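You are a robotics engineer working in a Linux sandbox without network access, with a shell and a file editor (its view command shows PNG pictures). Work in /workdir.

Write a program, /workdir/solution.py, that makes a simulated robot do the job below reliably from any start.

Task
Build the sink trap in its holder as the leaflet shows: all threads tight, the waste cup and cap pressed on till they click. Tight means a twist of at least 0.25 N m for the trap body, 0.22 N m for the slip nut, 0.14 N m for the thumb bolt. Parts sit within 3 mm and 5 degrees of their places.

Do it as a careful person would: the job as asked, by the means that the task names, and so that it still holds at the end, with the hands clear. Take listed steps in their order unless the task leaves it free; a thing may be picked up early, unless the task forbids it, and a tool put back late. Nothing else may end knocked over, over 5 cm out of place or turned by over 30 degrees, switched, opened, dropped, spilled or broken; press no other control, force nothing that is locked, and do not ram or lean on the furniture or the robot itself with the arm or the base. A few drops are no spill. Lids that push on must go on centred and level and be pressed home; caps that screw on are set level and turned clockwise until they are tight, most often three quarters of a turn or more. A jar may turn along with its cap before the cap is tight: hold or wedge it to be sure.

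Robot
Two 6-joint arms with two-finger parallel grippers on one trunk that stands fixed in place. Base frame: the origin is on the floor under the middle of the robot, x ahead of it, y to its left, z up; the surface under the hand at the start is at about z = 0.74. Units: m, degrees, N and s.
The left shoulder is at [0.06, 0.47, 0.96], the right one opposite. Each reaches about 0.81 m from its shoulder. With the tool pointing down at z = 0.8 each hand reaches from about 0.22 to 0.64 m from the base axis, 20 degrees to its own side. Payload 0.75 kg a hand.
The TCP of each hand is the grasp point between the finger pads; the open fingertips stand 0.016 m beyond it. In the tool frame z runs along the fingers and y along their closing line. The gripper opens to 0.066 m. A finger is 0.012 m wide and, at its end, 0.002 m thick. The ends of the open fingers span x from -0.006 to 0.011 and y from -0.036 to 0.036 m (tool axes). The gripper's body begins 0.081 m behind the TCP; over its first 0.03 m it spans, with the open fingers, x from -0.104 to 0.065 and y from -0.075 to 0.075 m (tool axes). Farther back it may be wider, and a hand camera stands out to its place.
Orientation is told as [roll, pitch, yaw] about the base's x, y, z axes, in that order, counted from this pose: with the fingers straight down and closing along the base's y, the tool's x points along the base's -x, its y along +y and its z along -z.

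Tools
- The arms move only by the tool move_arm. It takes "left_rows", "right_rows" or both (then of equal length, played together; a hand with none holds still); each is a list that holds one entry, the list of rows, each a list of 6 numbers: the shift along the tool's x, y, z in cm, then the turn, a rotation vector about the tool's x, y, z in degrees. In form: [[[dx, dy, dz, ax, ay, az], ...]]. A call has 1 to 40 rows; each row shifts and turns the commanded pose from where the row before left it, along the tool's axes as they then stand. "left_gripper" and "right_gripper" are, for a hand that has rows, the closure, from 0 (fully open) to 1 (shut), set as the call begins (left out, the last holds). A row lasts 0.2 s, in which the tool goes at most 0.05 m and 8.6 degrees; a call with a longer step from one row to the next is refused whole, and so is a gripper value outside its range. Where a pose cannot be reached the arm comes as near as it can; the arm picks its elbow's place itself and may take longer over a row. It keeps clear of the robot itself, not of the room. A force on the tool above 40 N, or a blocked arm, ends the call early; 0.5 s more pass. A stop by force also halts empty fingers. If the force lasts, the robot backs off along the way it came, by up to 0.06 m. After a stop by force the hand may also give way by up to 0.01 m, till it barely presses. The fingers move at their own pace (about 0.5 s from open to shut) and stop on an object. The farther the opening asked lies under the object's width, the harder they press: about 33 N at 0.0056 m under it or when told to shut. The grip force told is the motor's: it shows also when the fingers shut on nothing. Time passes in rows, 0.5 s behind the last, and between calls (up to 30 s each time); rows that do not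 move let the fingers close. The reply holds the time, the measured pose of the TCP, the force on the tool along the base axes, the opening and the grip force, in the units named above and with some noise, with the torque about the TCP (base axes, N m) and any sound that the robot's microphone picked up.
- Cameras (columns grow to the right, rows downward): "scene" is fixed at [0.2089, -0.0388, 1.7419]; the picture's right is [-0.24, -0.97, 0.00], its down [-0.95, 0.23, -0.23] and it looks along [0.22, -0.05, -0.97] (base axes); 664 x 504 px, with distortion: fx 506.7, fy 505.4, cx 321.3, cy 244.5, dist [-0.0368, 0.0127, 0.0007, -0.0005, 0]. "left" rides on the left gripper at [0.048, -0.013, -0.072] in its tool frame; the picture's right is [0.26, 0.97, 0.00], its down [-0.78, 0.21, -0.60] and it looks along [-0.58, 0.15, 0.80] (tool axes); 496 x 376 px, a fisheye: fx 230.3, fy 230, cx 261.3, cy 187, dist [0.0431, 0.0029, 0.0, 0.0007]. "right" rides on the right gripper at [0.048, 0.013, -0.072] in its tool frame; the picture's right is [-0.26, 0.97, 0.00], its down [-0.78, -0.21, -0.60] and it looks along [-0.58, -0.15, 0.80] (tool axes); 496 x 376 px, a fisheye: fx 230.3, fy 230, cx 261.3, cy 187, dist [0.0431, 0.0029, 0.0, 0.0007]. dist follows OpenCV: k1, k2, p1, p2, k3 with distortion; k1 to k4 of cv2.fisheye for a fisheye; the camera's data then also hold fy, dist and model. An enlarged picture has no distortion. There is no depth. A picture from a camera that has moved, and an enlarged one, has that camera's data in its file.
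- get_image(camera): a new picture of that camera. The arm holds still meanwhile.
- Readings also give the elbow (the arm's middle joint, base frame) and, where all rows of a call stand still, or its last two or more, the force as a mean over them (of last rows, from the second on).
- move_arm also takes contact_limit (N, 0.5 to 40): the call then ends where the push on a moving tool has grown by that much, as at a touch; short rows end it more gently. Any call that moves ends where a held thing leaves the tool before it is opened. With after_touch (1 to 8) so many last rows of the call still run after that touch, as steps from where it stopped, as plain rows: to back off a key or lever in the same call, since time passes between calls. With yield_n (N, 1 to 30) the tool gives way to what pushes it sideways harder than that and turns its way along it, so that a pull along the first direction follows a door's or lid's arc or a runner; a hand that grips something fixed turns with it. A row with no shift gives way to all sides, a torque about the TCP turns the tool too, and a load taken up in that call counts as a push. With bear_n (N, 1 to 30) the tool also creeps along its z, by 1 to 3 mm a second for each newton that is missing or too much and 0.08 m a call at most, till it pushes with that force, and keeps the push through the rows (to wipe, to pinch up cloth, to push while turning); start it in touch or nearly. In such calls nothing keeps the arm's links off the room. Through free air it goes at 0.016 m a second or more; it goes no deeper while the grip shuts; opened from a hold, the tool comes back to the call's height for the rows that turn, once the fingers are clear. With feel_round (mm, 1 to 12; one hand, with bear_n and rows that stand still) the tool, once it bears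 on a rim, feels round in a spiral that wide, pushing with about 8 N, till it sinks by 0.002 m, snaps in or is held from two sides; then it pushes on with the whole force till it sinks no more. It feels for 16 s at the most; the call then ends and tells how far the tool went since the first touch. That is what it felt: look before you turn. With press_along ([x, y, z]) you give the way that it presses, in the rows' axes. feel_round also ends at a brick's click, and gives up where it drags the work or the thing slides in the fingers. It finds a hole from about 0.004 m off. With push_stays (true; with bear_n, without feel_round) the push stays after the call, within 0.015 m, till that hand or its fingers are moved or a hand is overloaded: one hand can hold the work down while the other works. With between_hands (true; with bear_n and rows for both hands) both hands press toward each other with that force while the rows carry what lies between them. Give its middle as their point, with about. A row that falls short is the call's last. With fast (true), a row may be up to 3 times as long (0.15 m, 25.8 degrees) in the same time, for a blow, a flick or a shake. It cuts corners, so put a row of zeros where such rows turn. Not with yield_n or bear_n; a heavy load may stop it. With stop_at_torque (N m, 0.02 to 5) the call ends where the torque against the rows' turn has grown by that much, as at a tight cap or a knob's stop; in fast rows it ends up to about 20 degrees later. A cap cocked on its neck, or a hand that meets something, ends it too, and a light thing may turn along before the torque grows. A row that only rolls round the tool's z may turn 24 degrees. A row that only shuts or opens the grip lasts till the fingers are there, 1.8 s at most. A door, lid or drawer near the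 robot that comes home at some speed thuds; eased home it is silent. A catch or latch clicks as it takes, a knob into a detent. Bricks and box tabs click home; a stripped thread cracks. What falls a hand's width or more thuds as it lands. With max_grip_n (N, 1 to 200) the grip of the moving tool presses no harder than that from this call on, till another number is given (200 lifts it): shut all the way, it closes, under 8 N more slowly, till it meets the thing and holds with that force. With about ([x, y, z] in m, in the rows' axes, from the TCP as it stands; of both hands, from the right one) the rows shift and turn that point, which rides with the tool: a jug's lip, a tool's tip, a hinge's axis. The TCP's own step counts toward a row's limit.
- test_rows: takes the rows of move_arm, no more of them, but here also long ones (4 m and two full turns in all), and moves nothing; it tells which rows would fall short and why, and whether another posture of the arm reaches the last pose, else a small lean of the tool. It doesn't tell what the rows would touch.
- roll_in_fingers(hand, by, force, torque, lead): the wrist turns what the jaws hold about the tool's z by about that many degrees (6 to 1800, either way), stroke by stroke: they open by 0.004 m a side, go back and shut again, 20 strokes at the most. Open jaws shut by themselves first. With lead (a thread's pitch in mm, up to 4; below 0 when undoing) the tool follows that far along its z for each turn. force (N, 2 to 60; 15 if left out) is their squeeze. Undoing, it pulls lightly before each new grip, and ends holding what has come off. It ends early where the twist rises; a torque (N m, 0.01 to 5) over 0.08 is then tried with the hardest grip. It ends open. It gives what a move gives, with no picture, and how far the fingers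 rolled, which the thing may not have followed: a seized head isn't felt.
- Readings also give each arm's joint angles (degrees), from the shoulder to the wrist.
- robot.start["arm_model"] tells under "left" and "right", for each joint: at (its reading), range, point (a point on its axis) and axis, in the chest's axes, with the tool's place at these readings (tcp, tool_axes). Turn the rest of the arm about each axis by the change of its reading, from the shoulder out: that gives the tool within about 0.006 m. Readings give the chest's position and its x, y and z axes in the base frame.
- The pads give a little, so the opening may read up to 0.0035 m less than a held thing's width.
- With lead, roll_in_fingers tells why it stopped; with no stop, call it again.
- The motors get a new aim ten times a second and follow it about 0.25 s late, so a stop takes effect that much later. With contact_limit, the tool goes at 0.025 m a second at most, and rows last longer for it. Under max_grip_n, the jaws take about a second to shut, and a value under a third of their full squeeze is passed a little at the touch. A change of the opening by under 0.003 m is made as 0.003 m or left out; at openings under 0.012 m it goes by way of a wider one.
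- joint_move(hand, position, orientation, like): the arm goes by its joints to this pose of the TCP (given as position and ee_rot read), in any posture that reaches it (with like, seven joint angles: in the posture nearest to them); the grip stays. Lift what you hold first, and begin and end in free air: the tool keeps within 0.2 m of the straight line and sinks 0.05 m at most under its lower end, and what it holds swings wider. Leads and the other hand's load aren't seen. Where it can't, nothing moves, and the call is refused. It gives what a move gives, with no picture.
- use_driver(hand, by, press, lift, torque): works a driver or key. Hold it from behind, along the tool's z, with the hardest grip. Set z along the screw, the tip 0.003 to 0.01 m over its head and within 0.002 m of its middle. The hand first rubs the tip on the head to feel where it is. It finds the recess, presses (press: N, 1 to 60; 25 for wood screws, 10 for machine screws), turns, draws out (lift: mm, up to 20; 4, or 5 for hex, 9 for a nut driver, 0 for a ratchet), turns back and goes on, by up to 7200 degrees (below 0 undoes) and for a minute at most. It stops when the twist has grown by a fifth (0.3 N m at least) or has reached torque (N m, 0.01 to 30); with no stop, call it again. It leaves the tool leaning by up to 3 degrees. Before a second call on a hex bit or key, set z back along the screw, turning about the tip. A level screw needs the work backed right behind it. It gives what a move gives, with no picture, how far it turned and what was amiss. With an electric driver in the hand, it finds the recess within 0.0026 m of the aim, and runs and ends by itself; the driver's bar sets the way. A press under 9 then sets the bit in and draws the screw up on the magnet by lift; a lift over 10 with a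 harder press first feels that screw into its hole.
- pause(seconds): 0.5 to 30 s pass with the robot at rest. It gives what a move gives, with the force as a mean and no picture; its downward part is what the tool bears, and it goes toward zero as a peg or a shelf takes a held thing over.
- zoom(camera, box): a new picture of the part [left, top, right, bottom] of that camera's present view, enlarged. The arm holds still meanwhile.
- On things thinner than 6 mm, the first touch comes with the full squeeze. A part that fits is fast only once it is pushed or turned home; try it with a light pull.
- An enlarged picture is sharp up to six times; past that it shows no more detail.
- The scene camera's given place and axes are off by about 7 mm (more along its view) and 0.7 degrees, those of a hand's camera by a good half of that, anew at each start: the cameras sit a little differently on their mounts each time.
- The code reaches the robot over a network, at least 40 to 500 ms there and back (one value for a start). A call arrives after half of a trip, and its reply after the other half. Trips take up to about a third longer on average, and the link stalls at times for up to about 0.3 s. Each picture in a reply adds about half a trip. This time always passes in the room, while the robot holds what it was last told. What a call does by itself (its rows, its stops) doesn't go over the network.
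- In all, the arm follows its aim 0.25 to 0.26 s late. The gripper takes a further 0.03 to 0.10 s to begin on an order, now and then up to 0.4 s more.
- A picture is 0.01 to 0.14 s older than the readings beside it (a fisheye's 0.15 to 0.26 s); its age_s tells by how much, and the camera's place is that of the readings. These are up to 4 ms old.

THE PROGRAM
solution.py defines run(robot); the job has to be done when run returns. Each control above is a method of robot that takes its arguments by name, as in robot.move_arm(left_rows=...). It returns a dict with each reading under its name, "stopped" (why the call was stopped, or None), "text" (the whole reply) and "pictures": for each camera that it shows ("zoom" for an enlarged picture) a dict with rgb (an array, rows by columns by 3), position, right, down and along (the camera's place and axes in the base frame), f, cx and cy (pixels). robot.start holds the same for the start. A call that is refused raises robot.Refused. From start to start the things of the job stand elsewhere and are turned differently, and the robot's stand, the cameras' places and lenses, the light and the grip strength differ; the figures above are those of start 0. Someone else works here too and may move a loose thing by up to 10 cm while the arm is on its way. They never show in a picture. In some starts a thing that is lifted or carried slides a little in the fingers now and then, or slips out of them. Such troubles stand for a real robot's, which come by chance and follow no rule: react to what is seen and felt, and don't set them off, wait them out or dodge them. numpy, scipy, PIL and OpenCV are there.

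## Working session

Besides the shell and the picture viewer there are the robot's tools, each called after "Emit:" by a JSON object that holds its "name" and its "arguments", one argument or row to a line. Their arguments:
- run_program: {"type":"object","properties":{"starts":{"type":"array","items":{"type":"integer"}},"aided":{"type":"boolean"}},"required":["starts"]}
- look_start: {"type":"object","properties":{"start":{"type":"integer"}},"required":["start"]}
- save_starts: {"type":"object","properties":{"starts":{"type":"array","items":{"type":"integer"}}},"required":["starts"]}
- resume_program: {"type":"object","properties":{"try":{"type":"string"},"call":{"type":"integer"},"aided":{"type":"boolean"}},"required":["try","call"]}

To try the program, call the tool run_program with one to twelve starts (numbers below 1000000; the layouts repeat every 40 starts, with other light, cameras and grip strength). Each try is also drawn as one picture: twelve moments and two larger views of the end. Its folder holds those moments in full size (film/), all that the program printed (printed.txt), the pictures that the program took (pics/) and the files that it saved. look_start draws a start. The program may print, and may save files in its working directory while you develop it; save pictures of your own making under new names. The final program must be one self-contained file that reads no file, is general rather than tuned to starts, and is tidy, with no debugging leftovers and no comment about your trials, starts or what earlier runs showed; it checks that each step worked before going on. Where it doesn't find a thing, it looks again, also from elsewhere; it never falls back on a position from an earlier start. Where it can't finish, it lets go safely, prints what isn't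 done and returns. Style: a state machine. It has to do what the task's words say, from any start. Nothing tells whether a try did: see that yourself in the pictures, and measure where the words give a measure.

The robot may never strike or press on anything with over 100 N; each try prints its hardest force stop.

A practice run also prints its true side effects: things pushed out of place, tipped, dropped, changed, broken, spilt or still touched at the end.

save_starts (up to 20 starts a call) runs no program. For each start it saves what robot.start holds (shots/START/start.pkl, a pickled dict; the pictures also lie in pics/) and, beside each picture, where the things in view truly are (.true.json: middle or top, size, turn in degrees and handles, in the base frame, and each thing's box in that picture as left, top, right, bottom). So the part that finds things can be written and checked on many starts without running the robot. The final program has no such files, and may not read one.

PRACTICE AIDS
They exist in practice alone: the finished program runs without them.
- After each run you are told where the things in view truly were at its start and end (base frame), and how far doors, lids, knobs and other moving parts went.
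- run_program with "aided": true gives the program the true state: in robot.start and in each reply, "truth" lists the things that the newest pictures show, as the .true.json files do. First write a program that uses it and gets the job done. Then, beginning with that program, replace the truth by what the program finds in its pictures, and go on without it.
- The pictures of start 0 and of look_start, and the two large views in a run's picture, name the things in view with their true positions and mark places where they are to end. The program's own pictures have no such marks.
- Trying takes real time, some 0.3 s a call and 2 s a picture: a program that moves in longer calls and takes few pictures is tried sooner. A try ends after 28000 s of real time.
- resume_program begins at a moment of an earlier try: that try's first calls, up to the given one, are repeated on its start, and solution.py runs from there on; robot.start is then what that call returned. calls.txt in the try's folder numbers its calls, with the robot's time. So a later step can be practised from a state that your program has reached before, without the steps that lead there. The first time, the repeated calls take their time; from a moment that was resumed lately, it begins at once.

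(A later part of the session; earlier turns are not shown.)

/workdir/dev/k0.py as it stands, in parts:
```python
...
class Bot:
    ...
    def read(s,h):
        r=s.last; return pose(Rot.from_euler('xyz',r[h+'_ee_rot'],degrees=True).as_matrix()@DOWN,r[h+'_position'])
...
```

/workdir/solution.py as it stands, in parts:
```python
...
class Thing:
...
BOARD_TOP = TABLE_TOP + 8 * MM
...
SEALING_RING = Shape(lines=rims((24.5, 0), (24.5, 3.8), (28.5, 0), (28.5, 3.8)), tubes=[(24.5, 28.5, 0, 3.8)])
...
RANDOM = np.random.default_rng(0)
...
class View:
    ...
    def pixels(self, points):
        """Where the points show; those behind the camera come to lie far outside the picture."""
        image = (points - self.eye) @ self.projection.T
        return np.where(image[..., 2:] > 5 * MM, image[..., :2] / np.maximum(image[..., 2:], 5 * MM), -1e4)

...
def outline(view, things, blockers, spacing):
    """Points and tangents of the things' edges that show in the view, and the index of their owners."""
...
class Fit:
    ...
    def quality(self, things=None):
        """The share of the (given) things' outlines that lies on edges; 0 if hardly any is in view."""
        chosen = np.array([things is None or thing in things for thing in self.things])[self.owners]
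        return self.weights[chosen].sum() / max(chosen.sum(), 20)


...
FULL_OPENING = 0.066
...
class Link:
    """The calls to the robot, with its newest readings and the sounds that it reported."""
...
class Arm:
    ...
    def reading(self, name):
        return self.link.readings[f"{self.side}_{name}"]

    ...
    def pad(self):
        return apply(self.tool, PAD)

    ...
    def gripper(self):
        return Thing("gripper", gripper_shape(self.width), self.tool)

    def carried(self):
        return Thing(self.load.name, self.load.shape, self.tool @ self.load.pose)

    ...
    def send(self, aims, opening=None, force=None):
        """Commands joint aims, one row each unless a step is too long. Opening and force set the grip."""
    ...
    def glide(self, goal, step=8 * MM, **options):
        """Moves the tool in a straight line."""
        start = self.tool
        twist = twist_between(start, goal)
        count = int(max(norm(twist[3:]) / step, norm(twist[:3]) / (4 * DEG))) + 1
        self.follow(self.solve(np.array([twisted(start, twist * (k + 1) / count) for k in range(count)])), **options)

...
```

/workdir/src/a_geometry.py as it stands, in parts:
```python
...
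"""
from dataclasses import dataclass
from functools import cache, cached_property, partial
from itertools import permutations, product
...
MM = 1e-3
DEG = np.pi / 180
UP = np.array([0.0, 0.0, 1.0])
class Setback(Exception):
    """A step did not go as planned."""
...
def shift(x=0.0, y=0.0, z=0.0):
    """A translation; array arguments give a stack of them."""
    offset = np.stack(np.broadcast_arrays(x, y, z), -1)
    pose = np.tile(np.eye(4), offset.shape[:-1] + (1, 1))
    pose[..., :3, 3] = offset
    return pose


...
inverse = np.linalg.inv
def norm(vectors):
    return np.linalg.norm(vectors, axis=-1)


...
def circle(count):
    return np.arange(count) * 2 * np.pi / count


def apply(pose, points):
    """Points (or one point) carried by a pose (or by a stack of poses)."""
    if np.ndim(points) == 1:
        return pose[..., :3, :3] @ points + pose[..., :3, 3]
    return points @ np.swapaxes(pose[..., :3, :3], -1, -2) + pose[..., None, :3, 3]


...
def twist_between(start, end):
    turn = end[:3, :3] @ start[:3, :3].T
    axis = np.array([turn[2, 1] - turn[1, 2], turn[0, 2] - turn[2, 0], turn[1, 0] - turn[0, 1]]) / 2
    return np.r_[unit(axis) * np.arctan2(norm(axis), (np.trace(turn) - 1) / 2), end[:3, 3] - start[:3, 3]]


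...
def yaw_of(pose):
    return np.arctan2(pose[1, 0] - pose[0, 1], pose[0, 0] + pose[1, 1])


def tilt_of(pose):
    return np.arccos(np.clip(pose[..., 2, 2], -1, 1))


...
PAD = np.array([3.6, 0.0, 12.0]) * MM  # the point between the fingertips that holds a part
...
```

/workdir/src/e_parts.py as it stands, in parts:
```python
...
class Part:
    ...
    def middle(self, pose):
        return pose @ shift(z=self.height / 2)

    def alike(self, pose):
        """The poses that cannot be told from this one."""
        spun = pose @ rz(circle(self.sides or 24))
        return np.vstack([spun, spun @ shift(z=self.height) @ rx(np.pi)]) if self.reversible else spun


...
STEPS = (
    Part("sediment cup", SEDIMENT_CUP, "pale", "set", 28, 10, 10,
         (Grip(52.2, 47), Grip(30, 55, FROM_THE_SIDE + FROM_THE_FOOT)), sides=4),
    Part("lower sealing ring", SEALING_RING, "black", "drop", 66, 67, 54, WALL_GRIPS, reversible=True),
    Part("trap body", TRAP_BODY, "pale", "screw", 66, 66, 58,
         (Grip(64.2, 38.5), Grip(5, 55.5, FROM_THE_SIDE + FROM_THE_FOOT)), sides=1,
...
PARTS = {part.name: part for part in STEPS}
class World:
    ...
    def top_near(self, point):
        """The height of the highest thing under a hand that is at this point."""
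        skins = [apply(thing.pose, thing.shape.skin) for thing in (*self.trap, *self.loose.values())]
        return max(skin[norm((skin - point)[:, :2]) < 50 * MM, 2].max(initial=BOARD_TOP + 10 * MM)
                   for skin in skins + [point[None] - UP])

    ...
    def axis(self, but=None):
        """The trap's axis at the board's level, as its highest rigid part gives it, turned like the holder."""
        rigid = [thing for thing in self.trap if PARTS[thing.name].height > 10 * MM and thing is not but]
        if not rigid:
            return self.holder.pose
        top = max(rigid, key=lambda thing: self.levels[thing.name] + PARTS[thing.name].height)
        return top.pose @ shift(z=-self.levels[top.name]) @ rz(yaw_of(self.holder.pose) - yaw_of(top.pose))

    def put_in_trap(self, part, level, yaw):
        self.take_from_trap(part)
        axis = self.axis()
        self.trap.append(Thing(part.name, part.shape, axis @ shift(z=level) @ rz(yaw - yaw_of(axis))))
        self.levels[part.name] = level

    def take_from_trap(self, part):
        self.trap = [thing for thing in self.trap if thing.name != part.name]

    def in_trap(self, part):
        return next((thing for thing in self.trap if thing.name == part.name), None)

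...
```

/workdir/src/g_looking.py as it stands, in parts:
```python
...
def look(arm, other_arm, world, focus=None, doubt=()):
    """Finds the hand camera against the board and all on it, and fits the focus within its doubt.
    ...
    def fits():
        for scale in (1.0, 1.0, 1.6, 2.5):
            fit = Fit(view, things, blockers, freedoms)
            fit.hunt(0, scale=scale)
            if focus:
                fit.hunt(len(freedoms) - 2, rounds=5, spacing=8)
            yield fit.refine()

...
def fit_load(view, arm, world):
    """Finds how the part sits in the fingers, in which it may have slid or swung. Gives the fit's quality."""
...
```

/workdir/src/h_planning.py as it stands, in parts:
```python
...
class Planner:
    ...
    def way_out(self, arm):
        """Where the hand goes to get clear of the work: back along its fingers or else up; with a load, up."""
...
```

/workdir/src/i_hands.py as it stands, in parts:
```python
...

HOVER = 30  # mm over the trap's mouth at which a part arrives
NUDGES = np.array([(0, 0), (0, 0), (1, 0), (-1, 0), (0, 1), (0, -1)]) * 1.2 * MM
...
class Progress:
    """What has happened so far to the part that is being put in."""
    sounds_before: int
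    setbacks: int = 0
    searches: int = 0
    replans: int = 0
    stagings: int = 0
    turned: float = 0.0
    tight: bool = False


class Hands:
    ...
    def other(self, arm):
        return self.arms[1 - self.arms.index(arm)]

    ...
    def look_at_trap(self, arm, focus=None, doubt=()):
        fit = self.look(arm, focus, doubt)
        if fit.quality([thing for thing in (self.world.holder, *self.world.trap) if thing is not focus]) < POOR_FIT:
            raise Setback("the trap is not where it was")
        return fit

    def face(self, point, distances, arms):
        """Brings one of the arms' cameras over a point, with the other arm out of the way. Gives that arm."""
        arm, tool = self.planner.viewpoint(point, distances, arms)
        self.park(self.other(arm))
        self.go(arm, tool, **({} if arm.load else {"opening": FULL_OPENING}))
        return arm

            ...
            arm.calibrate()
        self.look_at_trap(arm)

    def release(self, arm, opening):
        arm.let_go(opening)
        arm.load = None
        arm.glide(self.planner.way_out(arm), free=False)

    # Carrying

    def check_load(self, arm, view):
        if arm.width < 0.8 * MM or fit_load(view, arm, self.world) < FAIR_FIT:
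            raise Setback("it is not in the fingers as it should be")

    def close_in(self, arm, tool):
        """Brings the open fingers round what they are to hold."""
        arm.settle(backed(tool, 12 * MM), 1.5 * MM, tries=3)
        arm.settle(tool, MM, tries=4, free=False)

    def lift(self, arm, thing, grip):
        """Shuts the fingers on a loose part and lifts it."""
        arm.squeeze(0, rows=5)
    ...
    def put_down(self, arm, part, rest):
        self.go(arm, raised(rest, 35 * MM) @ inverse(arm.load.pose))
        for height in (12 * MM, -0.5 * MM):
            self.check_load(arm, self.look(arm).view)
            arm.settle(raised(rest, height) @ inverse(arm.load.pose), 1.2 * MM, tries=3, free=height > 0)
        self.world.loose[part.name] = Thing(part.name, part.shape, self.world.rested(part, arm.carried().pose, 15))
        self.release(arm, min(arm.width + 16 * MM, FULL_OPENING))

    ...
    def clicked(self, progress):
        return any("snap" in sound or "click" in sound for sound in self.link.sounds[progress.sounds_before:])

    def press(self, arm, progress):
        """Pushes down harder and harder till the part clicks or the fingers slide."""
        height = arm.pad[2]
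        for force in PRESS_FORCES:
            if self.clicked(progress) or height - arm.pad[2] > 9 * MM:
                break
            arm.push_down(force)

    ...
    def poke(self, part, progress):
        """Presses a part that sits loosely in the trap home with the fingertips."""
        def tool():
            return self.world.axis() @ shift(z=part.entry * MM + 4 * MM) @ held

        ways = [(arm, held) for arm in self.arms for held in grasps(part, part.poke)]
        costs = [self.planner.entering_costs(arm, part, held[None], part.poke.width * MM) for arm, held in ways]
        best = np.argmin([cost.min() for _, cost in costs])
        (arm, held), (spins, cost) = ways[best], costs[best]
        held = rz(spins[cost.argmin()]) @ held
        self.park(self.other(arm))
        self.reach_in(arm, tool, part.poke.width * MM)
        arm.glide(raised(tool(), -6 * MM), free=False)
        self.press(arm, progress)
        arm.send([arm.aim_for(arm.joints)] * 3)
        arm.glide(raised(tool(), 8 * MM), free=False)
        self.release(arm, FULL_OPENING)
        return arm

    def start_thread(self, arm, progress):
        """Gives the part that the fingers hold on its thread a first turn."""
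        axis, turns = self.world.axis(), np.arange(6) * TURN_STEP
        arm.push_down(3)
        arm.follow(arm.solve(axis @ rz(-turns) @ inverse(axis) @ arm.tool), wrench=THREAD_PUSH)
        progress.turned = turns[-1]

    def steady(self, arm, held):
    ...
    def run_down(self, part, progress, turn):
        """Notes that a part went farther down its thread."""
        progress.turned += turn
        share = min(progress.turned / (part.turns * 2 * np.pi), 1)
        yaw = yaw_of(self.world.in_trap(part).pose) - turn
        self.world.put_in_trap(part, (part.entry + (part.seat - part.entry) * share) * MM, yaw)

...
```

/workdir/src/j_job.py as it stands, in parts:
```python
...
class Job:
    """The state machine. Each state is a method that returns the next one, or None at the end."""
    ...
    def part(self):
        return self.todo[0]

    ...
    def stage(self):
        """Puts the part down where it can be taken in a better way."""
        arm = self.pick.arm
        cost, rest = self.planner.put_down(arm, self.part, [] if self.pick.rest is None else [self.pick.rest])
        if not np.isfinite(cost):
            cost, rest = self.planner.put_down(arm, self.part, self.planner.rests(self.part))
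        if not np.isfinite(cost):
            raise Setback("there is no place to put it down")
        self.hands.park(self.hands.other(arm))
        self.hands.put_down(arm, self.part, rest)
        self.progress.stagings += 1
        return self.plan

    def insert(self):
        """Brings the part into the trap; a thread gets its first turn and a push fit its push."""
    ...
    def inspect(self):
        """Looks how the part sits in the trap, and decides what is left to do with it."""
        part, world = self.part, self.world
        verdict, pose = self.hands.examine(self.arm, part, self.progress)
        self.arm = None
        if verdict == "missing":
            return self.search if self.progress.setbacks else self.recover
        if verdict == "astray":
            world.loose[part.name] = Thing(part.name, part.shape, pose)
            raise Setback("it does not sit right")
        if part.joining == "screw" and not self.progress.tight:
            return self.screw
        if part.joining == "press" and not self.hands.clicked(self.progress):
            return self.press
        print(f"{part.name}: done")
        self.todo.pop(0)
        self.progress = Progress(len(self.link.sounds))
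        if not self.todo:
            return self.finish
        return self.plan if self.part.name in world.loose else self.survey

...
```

```bash
cd /workdir; cat runs/031_start4[1-3]/out.txt; head -5 runs/031_start41/calls.txt; ls runs/031_start41 runs/031_start41/pics | head -30; python3 - <<'E'
def sub(f,a,b):
    s=open(f).read(); assert s.count(a)==1,(f,a,s.count(a)); open(f,'w').write(s.replace(a,b))
sub('src/a_geometry.py',"from dataclasses import dataclass\n","from contextlib import suppress\nfrom dataclasses import dataclass\n")
sub('src/e_parts.py',"""    def put_in_trap(self""","""    def sort_rings(self):
        \"\"\"Of two loose rings, the left one is to go in first.\"\"\"
        rings = [thing for thing in self.loose.values() if thing.shape is SEALING_RING]
        if len(rings) == 2:
            right, left = sorted((ring.pose for ring in rings), key=lambda pose: pose[1, 3])
            self.loose["lower sealing ring"].pose, self.loose["upper sealing ring"].pose = left, right

    def put_in_trap(self""")
f='src/g_looking.py'
sub(f,"rounds=5, spacing=8)","rounds=5, spacing=8, scale=scale)")
f='src/i_hands.py'
sub(f,"""    # Carrying

    def check_load(self, arm, view):
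        if arm.width < 0.8 * MM or fit_load(view, arm, self.world) < FAIR_FIT:
            raise Setback("it is not in the fingers as it should be")
""","""    def get_clear(self):
        \"\"\"Opens the hands that carry nothing and draws them back from the work, the upper one first.\"\"\"
        for arm in sorted(self.arms, key=lambda arm: -arm.pad[2]):
            if arm.load and arm.width > EMPTY_WIDTH:
                arm.glide(self.planner.way_out(arm), free=False)
            elif arm.load or arm.pad[2] < self.world.top_near(arm.pad) + 20 * MM:
                self.release(arm, min(arm.width + 16 * MM, FULL_OPENING))
        self.world.steadied = False

    def examine(self, arm, part):
        \"\"\"Looks up to three times for the part in the trap; `arm` may be looking at it already.

        Gives whether it sits right, and its pose, which is None if it is not there.
        \"\"\"
        world, known, seen = self.world, self.world.in_trap(part), None
        level, yaw = (world.levels[part.name], yaw_of(known.pose)) if known else (part.seat * MM, 0.0)
        try:
            for attempt, doubt in enumerate(((2, 1, 2), (5, 2, 4), (10, 4, 8))):
                world.put_in_trap(part, level, yaw)
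                thing = world.in_trap(part)
                if attempt or not arm:
                    point = part.middle(thing.pose)[:3, 3] + RANDOM.normal(0, 8 * MM, 3)
                    arm = self.face(point, (0.07, 0.1, 0.13), self.arms)
                fit = self.look_at_trap(arm, thing, doubt)
                if fit.quality([thing]) > (FAIR_FIT if known else GOOD_FIT):
                    seen = thing.pose
                    if part.sits_right(inverse(world.axis(but=thing)) @ seen, level):
                        known, yaw = thing, yaw_of(seen)
                        return True, seen
            known = None
            return False, seen
        finally:
            world.take_from_trap(part)
            if known:
                world.put_in_trap(part, level, yaw)

    # Carrying

    def check_load(self, arm, view, least_fit=FAIR_FIT):
        if arm.width < EMPTY_WIDTH:
            raise Setback("it has left the fingers")
        if fit_load(view, arm, self.world) < least_fit:
            raise Setback("it does not sit in the fingers as it should")
""")
sub(f,"self.check_load(arm, self.look(arm).view)","self.check_load(arm, self.look(arm).view, least_fit=0)")
sub(f,"HOVER = 30 ","EMPTY_WIDTH = 0.8 * MM\nHOVER = 30 ")
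sub(f,"""    def start_thread(self, arm, progress):""","""    def start_thread(self, arm, part, progress):""")
sub(f,"        progress.turned = turns[-1]\n","        self.run_down(part, progress, turns[-1])\n")
sub(f,"    tight: bool = False\n","    tight: bool = False\n    pokes: int = 0\n")
sub(f,"        self.press(arm, progress)\n        arm.send(","        self.press(arm, progress)\n        progress.pokes += 1\n        arm.send(")
f='src/e_parts.py'
sub(f,"""    def alike(self, pose):""","""    def sits_right(self, pose, level):
        \"\"\"For its pose on the trap's axis. A thin ring may still hang high, since the next part takes it down.\"\"\"
        x, y, z = apply(pose, self.height / 2 * UP) - self.height / 2 * UP
        if self.height < 10 * MM:
            return np.hypot(x, y) < 3 * MM and z < (self.mouth - 1.5) * MM
        highest = self.entry * MM if self.turns else level
        return np.hypot(x, y) < 3 * MM and tilt_of(pose) < 5 * DEG and z < highest + 3 * MM

    def alike(self, pose):""")
f='src/j_job.py'
sub(f,"""        part, world = self.part, self.world
        verdict, pose = self.hands.examine(self.arm, part, self.progress)
        self.arm = None
        if verdict == "missing":
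            return self.search if self.progress.setbacks else self.recover
        if verdict == "astray":
            world.loose[part.name] = Thing(part.name, part.shape, pose)
            raise Setback("it does not sit right")
        if part.joining == "screw" and not self.progress.tight:
            return self.screw
        if part.joining == "press" and not self.hands.clicked(self.progress):
            return self.press
""","""        part, world, progress = self.part, self.world, self.progress
        was_put_in, arm, self.arm = world.in_trap(part), self.arm, None
        sits_right, pose = self.hands.examine(arm, part)
        if pose is None and not was_put_in:
            return self.search
        if pose is None:
            raise Setback("it is not in the trap")
        if not sits_right:
            world.loose[part.name] = Thing(part.name, part.shape, pose)
            raise Setback("it does not sit right")
        home = pose[2, 3] - BOARD_TOP < (part.entry + part.seat) / 2 * MM
        if part.joining == "screw" and not progress.tight:
            return self.screw
        if part.joining == "press" and not (self.hands.clicked(progress) or (home and progress.pokes > 1)):
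            return self.press
""")
sub(f,"""        self.progress.stagings += 1
""","""        self.progress.stagings += 1
        if self.progress.stagings > 3:
            raise Setback("it has been put down too often")
""")
E
cat > src/z_dev.py <<'E'
# ---- development logging (not part of the final program)
import pickle, time, os, io, sys, traceback
np.set_printoptions(precision=1, suppress=True, linewidth=220, sign=' ')
cv2.setNumThreads(1)
DEV = dict(calls=0, pics=0, looks=0, job=None, truth={})
_print = print
def log(*a):
    with open('out.txt', 'a') as f: f.write(' '.join(str(x) for x in a) + '\n')
def print(*a): log('##', *a); 'done' in str(a) or _print(*a)
class _P(pickle.Pickler):
    def persistent_id(s, o):
        if isinstance(o, Link): return ('link', '')
        if isinstance(o, Part): return ('part', o.name)
        if isinstance(o, (Shape, type)):
            for k, v in globals().items():
                if v is o: return ('g', k)
def dump(o, f):
    with open(f, 'wb') as h: _P(h).dump(o)
def undump(f, link=None):
    class U(pickle.Unpickler):
        def persistent_load(s, p): return link if p[0] == 'link' else PARTS[p[1]] if p[0] == 'part' else globals()[p[1]]
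    return U(open(f, 'rb')).load()
def wrap_(cls, name):
    def deco(fn):
        old = getattr(cls, name) if cls else globals()[name]
        new = lambda *a, **k: fn(old, *a, **k)
        new.__name__ = name
        setattr(cls, name, new) if cls else globals().__setitem__(name, new)
    return deco
def clock(): return round(DEV['job'].link.readings['clock'], 1)
@wrap_(Link, 'call')
def _(old, s, control, **k):
    DEV['calls'] += 1; n = len(s.sounds); r = old(s, control, **k)
    for t in r.get('truth') or []: DEV['truth'].setdefault(t['name'], [])
    for name in {t['name'] for t in r.get('truth') or []}: DEV['truth'][name] = [t for t in r['truth'] if t['name'] == name]
    if s.sounds[n:]: log('   SOUND', DEV['calls'], s.sounds[n:])
    if r.get('stopped') or 'out of reach' in r['text']: log('   STOP', DEV['calls'], control, [l for l in r['text'].split('\n') if not l.startswith(('clock', 'left_', 'right_', 'chest'))])
    return r
def truth_err(w, thing):
    T = DEV['truth']; n = 'sealing ring' if 'ring' in thing.name else thing.name
    if n not in T or 'holder0' not in DEV: return ''
    m = apply(inverse(w.board.pose), apply(thing.pose, np.array([.0147 * (n == 'trap body'), 0, PARTS[thing.name].height / 2]))) + DEV['holder0']
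    t = min(T[n], key=lambda t: norm(m - t['centre']))
    return f"err{(m - t['centre']) * 1e3} tilt {tilt_of(thing.pose) / DEG:.0f}/{t.get('tilt')}"
@wrap_(None, 'look')
def _(old, arm, other, world, focus=None, doubt=()):
    DEV['looks'] += 1; n = DEV['looks']; t0 = time.process_time(); T0 = arm.tool; f0 = focus.pose if focus else None
    dump((arm, other, world, focus, doubt, {k: v for k, v in arm.link.readings.items() if k not in ('pictures', 'truth')}), f'L/{n:03d}.pkl')
    try: fit = old(arm, other, world, focus, doubt)
    except Setback: log(f'  look{n} FAILED'); sketch(n, DEV['view'], arm, other, world); raise
    d = twist_between(T0, arm.tool); st = [t for t in (world.holder, *world.trap) if t is not focus]
    log(f'  look{n} {arm.side[0]} q{fit.quality():.2f} st{fit.quality(st):.2f} d{norm(d[:3]) / DEG:.1f}° {d[3:] * 1e3}', f'focus{fit.quality([focus]):.2f} {(focus.pose - f0)[:3, 3] * 1e3} {norm(twist_between(f0, focus.pose)[:3]) / DEG:.0f}° {truth_err(world, focus)}' if focus else '', f'{time.process_time() - t0:.1f}s')
    sketch(n, fit.view, arm, other, world); return fit
@wrap_(Arm, 'picture')
def _(old, s):
    v = DEV['view'] = old(s); DEV['pics'] += 1; cv2.imwrite(f"L/{DEV['looks']:03d}_{DEV['pics']:03d}.png", v.rgb[..., ::-1]); dump((v.focal, v.centre), f"L/{DEV['looks']:03d}_{DEV['pics']:03d}.cam"); return v
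def sketch(n, view, arm, other, world):
    im = view.rgb.copy(); things = [world.board, world.holder, *world.trap, *world.loose.values()] + ([arm.carried()] if arm.load else [])
    P, _, o = outline(view, things, [arm.gripper(), other.gripper()], 5)
    for u, i in zip(view.pixels(P), o): cv2.circle(im, tuple(int(round(x * 16)) for x in u), 12, [(0, 255, 0), (255, 0, 255), (255, 255, 0)][i % 3], -1, cv2.LINE_AA, 4)
    cv2.imwrite(f'L/d{n}.jpg', im[..., ::-1])
@wrap_(None, 'fit_load')
def _(old, view, arm, world):
    p = arm.load.pose; q = old(view, arm, world); d = twist_between(p @ shift(z=0), arm.load.pose)
    log(f'   load q{q:.2f} w{arm.width * 1e3:.1f} {d[:3] / DEG} {d[3:] * 1e3} {truth_err(world, arm.carried())}'); sketch(f"{DEV['looks']}_{DEV['pics']}", view, arm, DEV['job'].hands.other(arm), world); return q
@wrap_(Arm, 'glide')
def _(old, s, goal, *a, **k):
    old(s, goal, *a, **k); log(f'    glide#{DEV["calls"]} z{(s.pad[2] - BOARD_TOP) * 1e3:.1f} {(s.pad - apply(goal, PAD)) * 1e3} {norm(twist_between(s.tool, goal)[:3]) / DEG:.1f}° F{np.array(s.reading("ft_force"))}')
@wrap_(Arm, 'travel')
def _(old, s, stops, **k):
    old(s, stops, **k); log(f'    travel#{DEV["calls"]} {s.side[0]} {len(stops)} to{np.degrees(stops[-1]).round()} off{np.degrees(s.joints - stops[-1])}')
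@wrap_(Arm, 'squeeze')
def _(old, s, *a, **k):
    old(s, *a, **k); log(f'    squeeze#{DEV["calls"]} w{s.width * 1e3:.1f} gf{s.reading("grip_force")}')
@wrap_(Arm, 'push_down')
def _(old, s, force, **k):
    old(s, force, **k); log(f'    push#{DEV["calls"]} {force} pad{(s.pad - DEV["job"].world.axis()[:3, 3]) * 1e3} F{np.array(s.reading("ft_force"))} w{s.width * 1e3:.1f}')
@wrap_(Hands, 'run_down')
def _(old, s, part, progress, turn):
    old(s, part, progress, turn); t = DEV['truth'].get(part.name, [{}])[0]
    log(f'   stroke#{DEV["calls"]} t{clock()} turned {progress.turned / DEG:.0f} Mz', ' '.join(DEV.pop('mz', [])), 'truth', t.get('yaw'), t.get('centre', [0] * 3)[2])
@wrap_(Arm, 'follow')
def _(old, s, path, free=True, wrench=None, **k):
    old(s, path, free, wrench, **k)
    if wrench is not None: DEV.setdefault('mz', []).append(f'{s.twist_felt * 100:.0f}')
@wrap_(Planner, 'pick')
def _(old, s, part, *a):
    k = old(s, part, *a); h = inverse(k.pose) @ k.tool
    log(f'  pick {k.arm.side} {(np.pi - tilt_of(h)) / DEG:.0f}{"f" * int(h[2, 0] > 0)} cost {k.cost:.1f} at {k.pose[:3, 3] * 1e3} tilt {tilt_of(k.pose) / DEG:.0f}', '' if k.rest is None else f'rest {k.rest[:3, 3] * 1e3} {tilt_of(k.rest) / DEG:.0f}'); return k
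@wrap_(Hands, 'tighten')
def _(old, s, part, sw, progress):
    log(f'  sweep {sw.arm.side} {sw.pitch / DEG:.0f} {sw.flip / DEG:.0f} start {sw.start / DEG:.0f} span {sw.span / DEG:.0f} cost {sw.cost:.1f}'); old(s, part, sw, progress)
@wrap_(Part, 'sits_right')
def _(old, s, pose, level):
    r = old(s, pose, level); log(f'  sits {r} {pose[:3, 3] * 1e3} level {level * 1e3:.1f} tilt {tilt_of(pose) / DEG:.1f}'); return r
@wrap_(None, 'stitched_view')
def _(old, *a):
    v = old(*a); dump((v.rgb, v.focal, v.centre, v.pose), f'L/scene{DEV["calls"]}.pkl'); return v
def state_(name):
    @wrap_(Job, name)
    def _(old, s):
        if name in ('plan', 'screw', 'insert', 'recover', 'inspect'): dump((s, DEV['calls'], DEV['looks'], DEV['pics'], DEV.get('holder0'), name), f'L/job{DEV["calls"]}.pkl')
        if len(STEPS) - len(s.todo) >= STOP_AFTER or time.time() - DEV['t0'] > 60 * MINUTES: log('DEV STOP'); return None
        log(f'{name} [{s.part.name if s.todo else ""}] call {DEV["calls"]} t{clock()} real {time.time() - DEV["t0"]:.0f} cpu {time.process_time():.0f}')
        try: r = old(s)
        except Setback: raise
        except Exception: log(traceback.format_exc()); raise
        if name == 'survey':
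            for p in s.todo: log('   ', p.name, truth_err(s.world, s.world.loose[p.name]) if p.name in s.world.loose else 'MISSING')
        return r
for n in 'prepare survey search plan take stage insert inspect screw press recover finish give_up'.split(): state_(n)
def run(robot):
    os.makedirs('L', exist_ok=True); DEV['t0'] = time.time()
    if RESUME:
        link = Link(robot); job, DEV['calls'], DEV['looks'], DEV['pics'], h0, name = undump(RESUME, link); DEV['job'] = job
        if h0 is not None: DEV['holder0'] = h0
        return job.run(getattr(job, name))
    for t in robot.start.get('truth') or []:
        DEV['truth'].setdefault(t['name'], []).append(t)
        if t['name'] == 'trap holder': DEV['holder0'] = np.array([t['centre'][0], t['centre'][1], BOARD_TOP])
    job = DEV['job'] = Job(robot); job.run(job.prepare)
    log('END', clock(), 'real', round(time.time() - DEV['t0']))
E
cat > mk.py <<'E'
"""python3 mk.py final | python3 mk.py [stop_after=99] [minutes=75] [resume pickle]"""
import sys,glob
src=''.join(open(f).read() for f in sorted(glob.glob('/workdir/src/[a-y]_*.py')))
a=sys.argv[1:]
if a[:1]!=['final']:
    a+=['99','75',''][len(a):]
    src+=f'\n\nSTOP_AFTER, MINUTES, RESUME = {a[0]}, {a[1]}, {a[2]!r}\n'+open('/workdir/src/z_dev.py').read()
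open('/workdir/solution.py','w').write(src)
compile(src,'solution.py','exec')
E
python3 mk.py 2 12; python3 -m pyflakes solution.py 2>&1 | head; python3 -c "exec(open('solution.py').read())"
```

```text
left [0 0 0 0] True [-0.7 -0.8  1.3] gf 24.9 0.0 jump 2.0 [-0.   0.8 -0.2 -0.   0.3 -0.1]
right [0 0 0 0] True [-3.3  0.1 -0.4] gf 25.2 0.0 jump 2.3 [ 0.2  0.5  0.1 -0.2 -0.1  0.1]
[1517  936] 0.8541526290000001
left [0 0 0 0] True [-0.2 -1.5 -3.3] gf 26.0 0.0 jump 1.9 [ 0.1  0.7 -0.  -0.2  0.  -0. ]
right [0 0 0 0] True [ 6.1  5.1 -8.4] gf 25.3 0.0 jump 2.1 [-0.   0.7 -0.  -0.1 -0.1 -0. ]
[1607  889] 1.084767861
left [0 0 0 0] True [  7.8  -5.8 -10.8] gf 25.4 0.0 jump 1.9 [-0.1  0.8 -0.  -0.1  0.  -0.2]
right [0 0 0 0] True [-1.7 -2.   3. ] gf 26.2 0.0 jump 2.0 [ 0.1  0.9 -0.1 -0.2  0.3  0.1]
[1640  874] 0.646713383
1 2.0 s joint_move
2 2.3 s zoom
3 5.3 s move_arm
4 7.2 s move_arm
5 9.5 s joint_move
runs/031_start41:
calls.txt
film
film.png
out.txt
pics
printed.txt
solution.py
survey.pkl
tiles.png

runs/031_start41/pics:
000_left.json
000_left.png
000_right.json
000_right.png
000_scene.json
000_scene.png
002_zoom.json
002_zoom.png
007_zoom.json
007_zoom.png
011_zoom.json
011_zoom.png
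012_zoom.json
012_zoom.png
013_zoom.json
013_zoom.png
014_zoom.json
014_zoom.png
python3.13: No module named pyflakes
```

Emit:
{"name": "run_program", "arguments": {
  "starts": [0,4,7],
  "aided": true
}}

```text
start 0: the program ran to its end; ended at 134 s after 75 calls; force stops 0; side effects: none; picture: runs/032_start0/film.png
truly, at the start (base frame, m): sediment cup middle [0.553, 0.01, 0.776], turned -90.0 degrees; sealing ring middle [0.458, 0.01, 0.757], turned -90.0 degrees; dip tube middle [0.344, -0.081, 0.795], turned 86.0 degrees; red washer middle [0.345, -0.011, 0.751], turned -49.0 degrees; sealing ring middle [0.458, -0.24, 0.757], turned -90.0 degrees; waste strainer middle [0.533, -0.368, 0.756], turned 129.0 degrees; trap body middle [0.526, 0.102, 0.776], turned 51.0 degrees; slip nut middle [0.34, -0.161, 0.758], turned 0.0 degrees; waste cup middle [0.553, -0.24, 0.768], turned -90.0 degrees; thumb bolt middle [0.318, 0.16, 0.75], turned 129.0 degrees; waste cap middle [0.363, -0.291, 0.755], turned 10.0 degrees; blue work board middle [0.468, -0.115, 0.751], turned -90.0 degrees; trap holder middle [0.503, -0.115, 0.762], turned -90.0 degrees
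truly, at the end (base frame, m): sediment cup middle [0.503, -0.115, 0.786], turned 179.0 degrees; sealing ring middle [0.503, -0.116, 0.804], turned -63.0 degrees; dip tube middle [0.344, -0.081, 0.795], turned 86.0 degrees; red washer middle [0.345, -0.011, 0.751], turned -49.0 degrees; sealing ring middle [0.458, -0.24, 0.757], turned -90.0 degrees; waste strainer middle [0.533, -0.368, 0.756], turned 129.0 degrees; trap body middle [0.526, 0.102, 0.776], turned 51.0 degrees; slip nut middle [0.34, -0.161, 0.758], turned 0.0 degrees; waste cup middle [0.553, -0.24, 0.768], turned -90.0 degrees; thumb bolt middle [0.318, 0.16, 0.75], turned 129.0 degrees; waste cap middle [0.363, -0.291, 0.755], turned 10.0 degrees; trap holder middle [0.503, -0.115, 0.762], turned -90.0 degrees; blue work board middle [0.468, -0.115, 0.751], turned -90.0 degrees; sink trap leaflet middle [0.76, -0.15, 0.873], turned -90.0 degrees

start 4: the program ran to its end; ended at 147 s after 72 calls; force stops 0; side effects: none; picture: runs/032_start4/film.png
truly, at the start (base frame, m): sediment cup middle [0.553, 0.11, 0.776], turned -90.0 degrees; sealing ring middle [0.458, 0.11, 0.757], turned -90.0 degrees; dip tube middle [0.338, 0.184, 0.795], turned -66.0 degrees; red washer middle [0.377, 0.082, 0.751], turned 8.0 degrees; sealing ring middle [0.458, -0.14, 0.757], turned -90.0 degrees; waste strainer middle [0.554, -0.291, 0.754], turned 92.0 degrees; trap body middle [0.538, 0.205, 0.782], turned -90.0 degrees; slip nut middle [0.324, -0.06, 0.757], turned -32.0 degrees; waste cup middle [0.553, -0.14, 0.768], turned -90.0 degrees; thumb bolt middle [0.402, -0.028, 0.758], turned 80.0 degrees; waste cap middle [0.372, -0.243, 0.755], turned -166.0 degrees;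 blue work board middle [0.468, -0.015, 0.751], turned -90.0 degrees; trap holder middle [0.503, -0.015, 0.762], turned -90.0 degrees
truly, at the end (base frame, m): sediment cup middle [0.503, -0.015, 0.786], turned 180.0 degrees; sealing ring middle [0.503, -0.016, 0.804], turned -152.0 degrees; dip tube middle [0.338, 0.184, 0.795], turned -66.0 degrees; red washer middle [0.377, 0.082, 0.751], turned 8.0 degrees; sealing ring middle [0.458, -0.14, 0.757], turned -90.0 degrees; waste strainer middle [0.554, -0.291, 0.753], turned 92.0 degrees; trap body middle [0.538, 0.205, 0.782], turned -90.0 degrees; slip nut middle [0.323, -0.06, 0.757], turned -32.0 degrees; waste cup middle [0.553, -0.14, 0.768], turned -90.0 degrees; thumb bolt middle [0.403, -0.025, 0.758], turned 71.0 degrees; waste cap middle [0.372, -0.243, 0.755], turned -166.0 degrees; trap holder middle [0.503, -0.015, 0.762], turned -90.0 degrees; blue work board middle [0.468, -0.015, 0.751], turned -90.0 degrees; sink trap leaflet middle [0.76, -0.09, 0.873], turned -89.0 degrees

start 7: the program ran to its end; ended at 121 s after 72 calls; force stops 0; side effects: none; picture: runs/032_start7/film.png
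truly, at the start (base frame, m): sediment cup middle [0.498, 0.042, 0.776], turned 84.0 degrees; sealing ring middle [0.408, 0.01, 0.757], turned -90.0 degrees; dip tube middle [0.401, 0.087, 0.795], turned -88.0 degrees; red washer middle [0.329, 0.116, 0.751], turned -28.0 degrees; sealing ring middle [0.408, -0.24, 0.757], turned -90.0 degrees; waste strainer middle [0.476, -0.322, 0.756], turned 35.0 degrees; trap body middle [0.49, 0.139, 0.776], turned 77.0 degrees; slip nut middle [0.323, -0.07, 0.758], turned -90.0 degrees; waste cup middle [0.503, -0.24, 0.768], turned -90.0 degrees; thumb bolt middle [0.296, 0.01, 0.758], turned 2.0 degrees; waste cap middle [0.321, -0.223, 0.755], turned 47.0 degrees; blue work board middle [0.418, -0.115, 0.751], turned -90.0 degrees; trap holder middle [0.453, -0.115, 0.762], turned -90.0 degrees; sink trap leaflet middle [0.701, -0.13, 0.873], turned -83.0 degrees
truly, at the end (base frame, m): sediment cup middle [0.453, -0.114, 0.786], turned 0.0 degrees; sealing ring middle [0.453, -0.115, 0.804], turned -139.0 degrees; dip tube middle [0.401, 0.087, 0.795], turned -88.0 degrees; red washer middle [0.329, 0.116, 0.751], turned -28.0 degrees; sealing ring middle [0.408, -0.24, 0.757], turned -90.0 degrees; waste strainer middle [0.476, -0.322, 0.756], turned 35.0 degrees; trap body middle [0.492, 0.153, 0.771], turned 81.0 degrees; slip nut middle [0.323, -0.07, 0.758], turned -90.0 degrees; waste cup middle [0.503, -0.24, 0.768], turned -90.0 degrees; thumb bolt middle [0.296, 0.008, 0.758], turned -90.0 degrees; waste cap middle [0.321, -0.223, 0.755], turned 47.0 degrees; trap holder middle [0.453, -0.115, 0.762], turned -90.0 degrees; blue work board middle [0.418, -0.115, 0.751], turned -90.0 degrees; sink trap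 leaflet middle [0.701, -0.13, 0.873], turned -83.0 degrees
```

```bash
cd /workdir; cut -c1-200 runs/032_start0/out.txt; grep -v "^    " runs/032_start4/out.txt | cut -c1-170 | tail -42
```

```text
prepare [sediment cup] call 0 t0.0 real 0 cpu 0
survey [sediment cup] call 4 t3.8 real 5 cpu 1
    travel#5 l 1 to[  9.  -9. 106.  -2.  73.  10.] off[ 0.1 -0.3  0.1 -0.2  0.1  0.2]
    travel#6 r 1 to[ -9.  -9. 106.   2.  73. -10.] off[-0.1  0.  -0.  -0.1 -0.  -0.2]
    sediment cup err[ 0.1  0.7 -0. ] tilt 0/0
    lower sealing ring err[ 0.1  0.5  0.4] tilt 0/0
    trap body err[-0.2  0.2 -3. ] tilt 90/90
    dip tube err[ 0.2  0.6  0.5] tilt 0/0
    red washer err[ 0.2  0.6  2.3] tilt 8/0
    slip nut err[ 0.   0.6  0.1] tilt 0/0
    waste cup err[ 0.2  0.3  0.8] tilt 1/0
    upper sealing ring err[ 0.   0.3  0.4] tilt 0/0
    waste strainer err[ 0.3 -0.1  0.6] tilt 0/0
    thumb bolt err[ 0.6  0.7 -0.4] tilt 90/90
    waste cap err[ 0.   0.2 -0.1] tilt 0/0
plan [sediment cup] call 16 t7.7 real 36 cpu 15
    travel#17 l 1 to[-44.  46.  69. -42.  33.  61.] off[ 0.1  0.3  0.1 -0.2 -0.1  0.1]
  look1 l q0.81 st0.83 d6.4° [ 9.7  1.1  8.7]  0.3s
    travel#19 l 1 to[  9.  -9. 106.  -2.  73.  10.] off[-0.  -0.3  0.1  0.  -0.1  0.1]
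    travel#20 r 1 to[ 53.  26.  96. -38.  44.  77.] off[-0.   0.1  0.  -0.   0.  -0. ]
  look2 r q0.79 st0.85 d4.5° [-5.7 -6.2 -0.2]  0.2s
  pick right 44 cost 0.8 at [ 553.5    4.   748. ] tilt 0 
take [sediment cup] call 21 t41.0 real 53 cpu 17
    travel#22 r 1 to[ 39.  44.  75.  34.  26. -52.] off[ 0.1 -0.1  0.1  0.4 -0.1 -0.5]
  look3 r q0.78 st0.81 d1.7° [ 2.9 -6.2  0.5] focus0.74 [-0.5 -0.6  1.6] 1° err[-0.6 -0.3  1.6] tilt 1/0 0.4s
    glide#24 z74.7 [-0.1 -0.7  1.1] 0.3° F[-1.4 -0.8  0. ]
  look4 r q0.77 st0.88 d0.1° [-0.3 -0.1 -0.3] focus0.73 [ 0.  -0.3  0.3] 1° err[-0.8 -0.4  1.9] tilt 1/0 0.3s
    glide#26 z64.6 [-0.6 -0.8  2. ] 0.1° F[ 0.  -0.1  0.7]
    glide#27 z54.0 [-0.1 -1.3 -0.1] 0.1° F[-3.9 -3.2 -0.3]
    glide#28 z54.4 [-0.1 -0.2  0.3] 0.2° F[-2.1 -2.3  0.5]
    squeeze#29 w45.9 gf33.0
    glide#30 z107.8 [-0.6  0.3 -9.9] 0.9° F[ 0.4  1.4 -1.6]
   load q0.71 w45.9 [-0.3  0.2  0. ] [-0.2  0.4  0.1] err[-0.8  0.1  1. ] tilt 0/1
insert [sediment cup] call 31 t61.2 real 74 cpu 18
    travel#32 r 2 to[ 54.  47.  64. -51.  72. 101.] off[-0.2  0.2 -0.5  0.3  0.2 -0.3]
  look5 r q0.77 st0.74 d0.4° [-0.4 -0.5 -0.3]  0.3s
   load q0.71 w45.9 [ 0.4  1.4  0.6] [ 0.9 -0.2  1.5] err[ 0.4 -0.5 -0.3] tilt 2/1
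    glide#34 z94.1 [-0.2 -0.4 -0.3] 0.2° F[-2.1 -4.4 -0.6]
  look6 r q0.77 st0.78 d0.2° [ 0.1 -0.2 -1.1]  0.2s
   load q0.67 w45.9 [-0.4  0.  -0.3] [-0.1  0.   0.2] err[ 1.4 -0.4 -0.5] tilt 0/1
    glide#36 z87.5 [ 0.2  1.1  1. ] 0.4° F[ 2.2  2.2 -0.6]
    glide#37 z84.7 [-0.6  0.1 -1.8] 0.1° F[-1.5 -1.2 -0.9]
    glide#38 z84.9 [-0.3 -0.  -1.5] 0.2° F[-0.8 -1.9 -1. ]
  look7 r q0.77 st0.74 d0.0° [ 0.2 -0.1  0.6]  0.2s
   load q0.69 w45.9 [-0.9  0.2 -1.3] [ 0.4 -0.2 -0.7] err[ 0.9 -0.6  0.3] tilt 1/1
    glide#40 z87.5 [ 0.5  0.8  1.3] 0.4° F[ 1.6  1.1 -0.5]
    glide#41 z86.9 [ 0.8  0.5  0.7] 0.1° F[-0.7 -0.8 -0.1]
    glide#42 z86.4 [ 0.3  0.4  0.1] 0.2° F[ 0.9 -0.8 -0.8]
  look8 r q0.76 st0.74 d0.1° [ 0.3  0.1  0.3]  0.2s
   load q0.69 w45.9 [-0.2  0.1 -0.2] [ 0.1  0.  -0. ] err[ 0.3 -0.2  0.4] tilt 0/1
    glide#44 z86.5 [-0.  -0.6  0.3] 0.0° F[-2.3 -3.5 -0.2]
    glide#45 z78.9 [ 0.4  0.4  1.6] 0.3° F[-1.3 -0.4 -0.4]
    glide#46 z67.0 [ 1.4 -1.1  2.7] 0.4° F[ 3.3  2.   0.8]
    glide#47 z66.3 [ 1.  -0.9  2.1] 0.2° F[ 0.3 -1.5 -0.4]
    glide#49 z106.3 [ 0.8 -0.7 -2.7] 0.3° F[ 0.4  1.1 -0.3]
inspect [sediment cup] call 49 t92.3 real 114 cpu 20
  look9 r q0.77 st0.79 d0.1° [-0.3  0.  -0.2] focus0.73 [-1.   0.4 -0.3] 20° err[ 0.3 -0.  -0.3] tilt 1/0 0.4s
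  sits True [-1.1  0.5  9.7] level 10.0 tilt 1.3
## sediment cup: done
plan [lower sealing ring] call 50 t92.3 real 116 cpu 20
  pick right 28 cost 0.1 at [ 458.6    4.3  755.5] tilt 0 
take [lower sealing ring] call 50 t92.3 real 116 cpu 20
    travel#51 r 2 to[ 46.  43.  74.   8.  39. -23.] off[ 0.   0.5  0.2 -0.3 -0.1  0.4]
  look10 r q0.74 st0.75 d0.2° [ 0.8  1.   0.7] focus0.80 [ 0.3 -0.5  0.2] 0° err[ 0.4 -0.   0.5] tilt 0/0 0.3s
    glide#53 z39.7 [ 0.3  0.3  1.2] 0.2° F[-1.4 -1.7  0.5]
  look11 r q0.77 st0.75 d0.0° [ 0.1  0.   0.1] focus0.81 [-0.  -0.1 -0. ] 0° err[ 0.4 -0.1  0.5] tilt 0/0 0.2s
    glide#55 z25.5 [ 0.5  0.5  1.4] 0.4° F[ 2.4  3.4 -0.1]
    glide#56 z15.1 [ 1.3 -0.2  1.6] 0.4° F[-3.4 -3.2  0.1]
    glide#57 z15.1 [ 0.3 -0.1  1.6] 0.3° F[-2.7 -2.9 -0.6]
    squeeze#58 w2.9 gf32.7
    glide#59 z46.4 [ 0.6  0.2 -1.6] 0.2° F[ 1.9  2.7 -0.5]
   load q0.78 w2.9 [-2.5 -0.9  1. ] [-1.1 -0.1 -1.8] err[ 0.3  0.   0.5] tilt 3/3
insert [lower sealing ring] call 60 t112.1 real 137 cpu 21
    travel#61 r 2 to[ 31.  43.  67.  22.  57. -68.] off[-0.   0.5 -0.   0.1  0.  -0.1]
  look12 r q0.74 st0.72 d0.2° [-0.1 -0.4 -1. ]  0.2s
   load q0.78 w2.9 [-0.3  0.2  0.2] [ 0.   0.1  0.1] err[ 0.2  0.7 -0.7] tilt 1/0
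    glide#63 z87.8 [ 1.1 -1.1  2.3] 0.1° F[-3.5 -2.  -1. ]
    glide#64 z85.1 [ 0.7 -0.5 -0.3] 0.1° F[ 3.9  2.3  0.5]
  look13 r q0.71 st0.68 d0.1° [-0.1  0.  -0. ]  0.3s
   load q0.73 w2.9 [-0.2 -0.1  0.1] [-0.   0.  -0.1] err[ 0.5  0.7 -0.3] tilt 0/0
    glide#66 z77.4 [-0.1  0.8 -0.2] 0.1° F[-3.6 -2.2 -0.4]
    glide#67 z77.6 [-1.2  0.6 -0. ] 0.3° F[-0.5 -0.6  0.6]
    glide#68 z77.7 [-0.3 -0.1  0.1] 0.1° F[ 0.9  0.3 -0.3]
  look14 r q0.75 st0.71 d0.1° [-0.1  0.2  0. ]  0.2s
   load q0.75 w2.9 [-0.2  0.1  0.2] [-0.1  0.1  0.1] err[ 0.2  0.6  0.2] tilt 1/1
    glide#70 z75.3 [-0.8 -0.6 -2.4] 0.3° F[ 2.7  1.4  0.3]
    glide#71 z77.0 [ 0.5 -0.1 -0.8] 0.2° F[ 1.7  0.5 -0.2]
    glide#72 z74.5 [ 0.1  0.1 -0.3] 0.0° F[-0.4 -0.6  0.2]
    glide#74 z128.6 [-1.5  0.5 -1.2] 0.1° F[-2.7 -1.3 -1.3]
inspect [lower sealing ring] call 74 t134.0 real 166 cpu 23
  look15 r q0.75 st0.78 d0.1° [-0.5 -0.7 -0.6] focus0.80 [-0.3  0.1 -0.2] 1° err[ 0.3  0.9 -0.1] tilt 0/0 0.4s
  sits True [ 0.  -0.  53.9] level 54.0 tilt 0.4
## lower sealing ring: done
DEV STOP
END 134.0 real 167
prepare [sediment cup] call 0 t0.0 real 0 cpu 0
survey [sediment cup] call 4 t4.5 real 5 cpu 0
plan [sediment cup] call 16 t8.9 real 35 cpu 14
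  look1 l q0.88 st0.89 d1.8° [-0.6 -3.3  0.7]  0.3s
  look2 r q0.81 st0.86 d1.3° [ 2.5 -0.2  0.9]  0.3s
  pick left 36 cost 0.2 at [ 554.3  110.2  747.8] tilt 0 
take [sediment cup] call 21 t43.6 real 51 cpu 15
  look3 l q0.86 st0.87 d0.9° [ 0.2 -1.4  1.7] focus0.85 [-0.9 -0.6  0.7] 3° err[-0.5 -0.3  0.5] tilt 1/0 0.5s
  look4 l q0.85 st0.85 d0.1° [-0.3  0.  -0.1] focus0.85 [ 0.2  0.3  0.1] 3° err[-0.4 -0.2  0.6] tilt 0/0 0.3s
   load q0.83 w45.9 [-0.4 -0.2 -0.5] [-0.2 -0.6 -0.1] err[-0.1 -0.6  0.5] tilt 0/1
insert [sediment cup] call 33 t71.1 real 75 cpu 16
  look5 l q0.85 st0.85 d0.1° [ 0.5 -0.9  0.6]  0.3s
   load q0.83 w45.9 [-0.2 -0.1 -0.1] [-0.   0.2  0.1] err[ 0.2 -1.1 -0. ] tilt 0/1
  look6 l q0.84 st0.83 d0.1° [ 0.5 -0.2 -0.3]  0.3s
   load q0.84 w45.9 [ 0.1  0.1 -0.1] [ 0.1 -0.2 -0.2] err[ 0.6 -0.8  0.9] tilt 0/0
  look7 l q0.83 st0.81 d0.1° [-0.2  0.  -0.2]  0.2s
   load q0.83 w45.9 [ 0.   0.1  0.1] [ 0.   0.   0.1] err[ 0.2 -0.9 -0.1] tilt 0/0
inspect [sediment cup] call 47 t99.7 real 110 cpu 18
  look8 l q0.87 st0.87 d0.1° [ 0.2  0.1  0.4] focus0.86 [ 0.1 -0.2  0.4] 32° err[ 0.6 -0.5  0.4] tilt 0/0 0.4s
  sits True [ 0.1 -0.1 10.4] level 10.0 tilt 0.4
## sediment cup: done
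plan [lower sealing ring] call 48 t99.7 real 112 cpu 19
  pick left 36 cost 0.0 at [ 459.   109.8  755.4] tilt 0 
take [lower sealing ring] call 48 t99.7 real 112 cpu 19
  look9 l q0.85 st0.82 d0.4° [-0.  -0.  -0.1] focus0.89 [ 0.1 -0.2 -0.1] 0° err[ 0.2 -0.1  0.2] tilt 0/0 0.3s
  look10 l q0.84 st0.78 d0.1° [ 0.2 -0.  -0.4] focus0.89 [ 0.3 -0.1 -0.1] 0° err[ 0.5 -0.2  0.1] tilt 0/0 0.4s
   load q0.82 w3.0 [-3.3 -0.4  0.6] [ 0.6 -0.4 -2.8] err[ 0.5 -0.3 -0.2] tilt 3/3
insert [lower sealing ring] call 60 t124.7 real 143 cpu 20
  look11 l q0.85 st0.83 d0.4° [-0.4 -0.2  0.4]  0.3s
   load q0.80 w3.0 [-0.2  0.3 -0.1] [ 0.2 -0.1 -0.3] err[ 0.1 -0.3  0.7] tilt 1/0
  look12 l q0.85 st0.84 d0.1° [-0.5 -0.5 -0. ]  0.2s
   load q0.81 w3.0 [-0.  -0.1 -0.1] [-0.  -0.2 -0.2] err[ 0.1 -0.1  0.7] tilt 0/1
  look13 l q0.84 st0.83 d0.1° [ 0.3  0.1  0.3]  0.2s
   load q0.82 w3.0 [-0.1  0.3  0. ] [ 0.1  0.  -0.1] err[-0.6 -0.3  0.7] tilt 0/0
inspect [lower sealing ring] call 71 t146.5 real 176 cpu 21
  look14 l q0.85 st0.87 d0.2° [-0.3  0.   0.2] focus0.86 [-1.1 -0.8  0.4] 1° err[-0.7 -0.5  0.5] tilt 0/0 0.3s
  sits True [-0.5 -0.6 54.5] level 54.0 tilt 0.3
## lower sealing ring: done
DEV STOP
END 146.5 real 177
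```

```bash
cd /workdir; python3 mk.py 99 55
```

```text
(no output)
```

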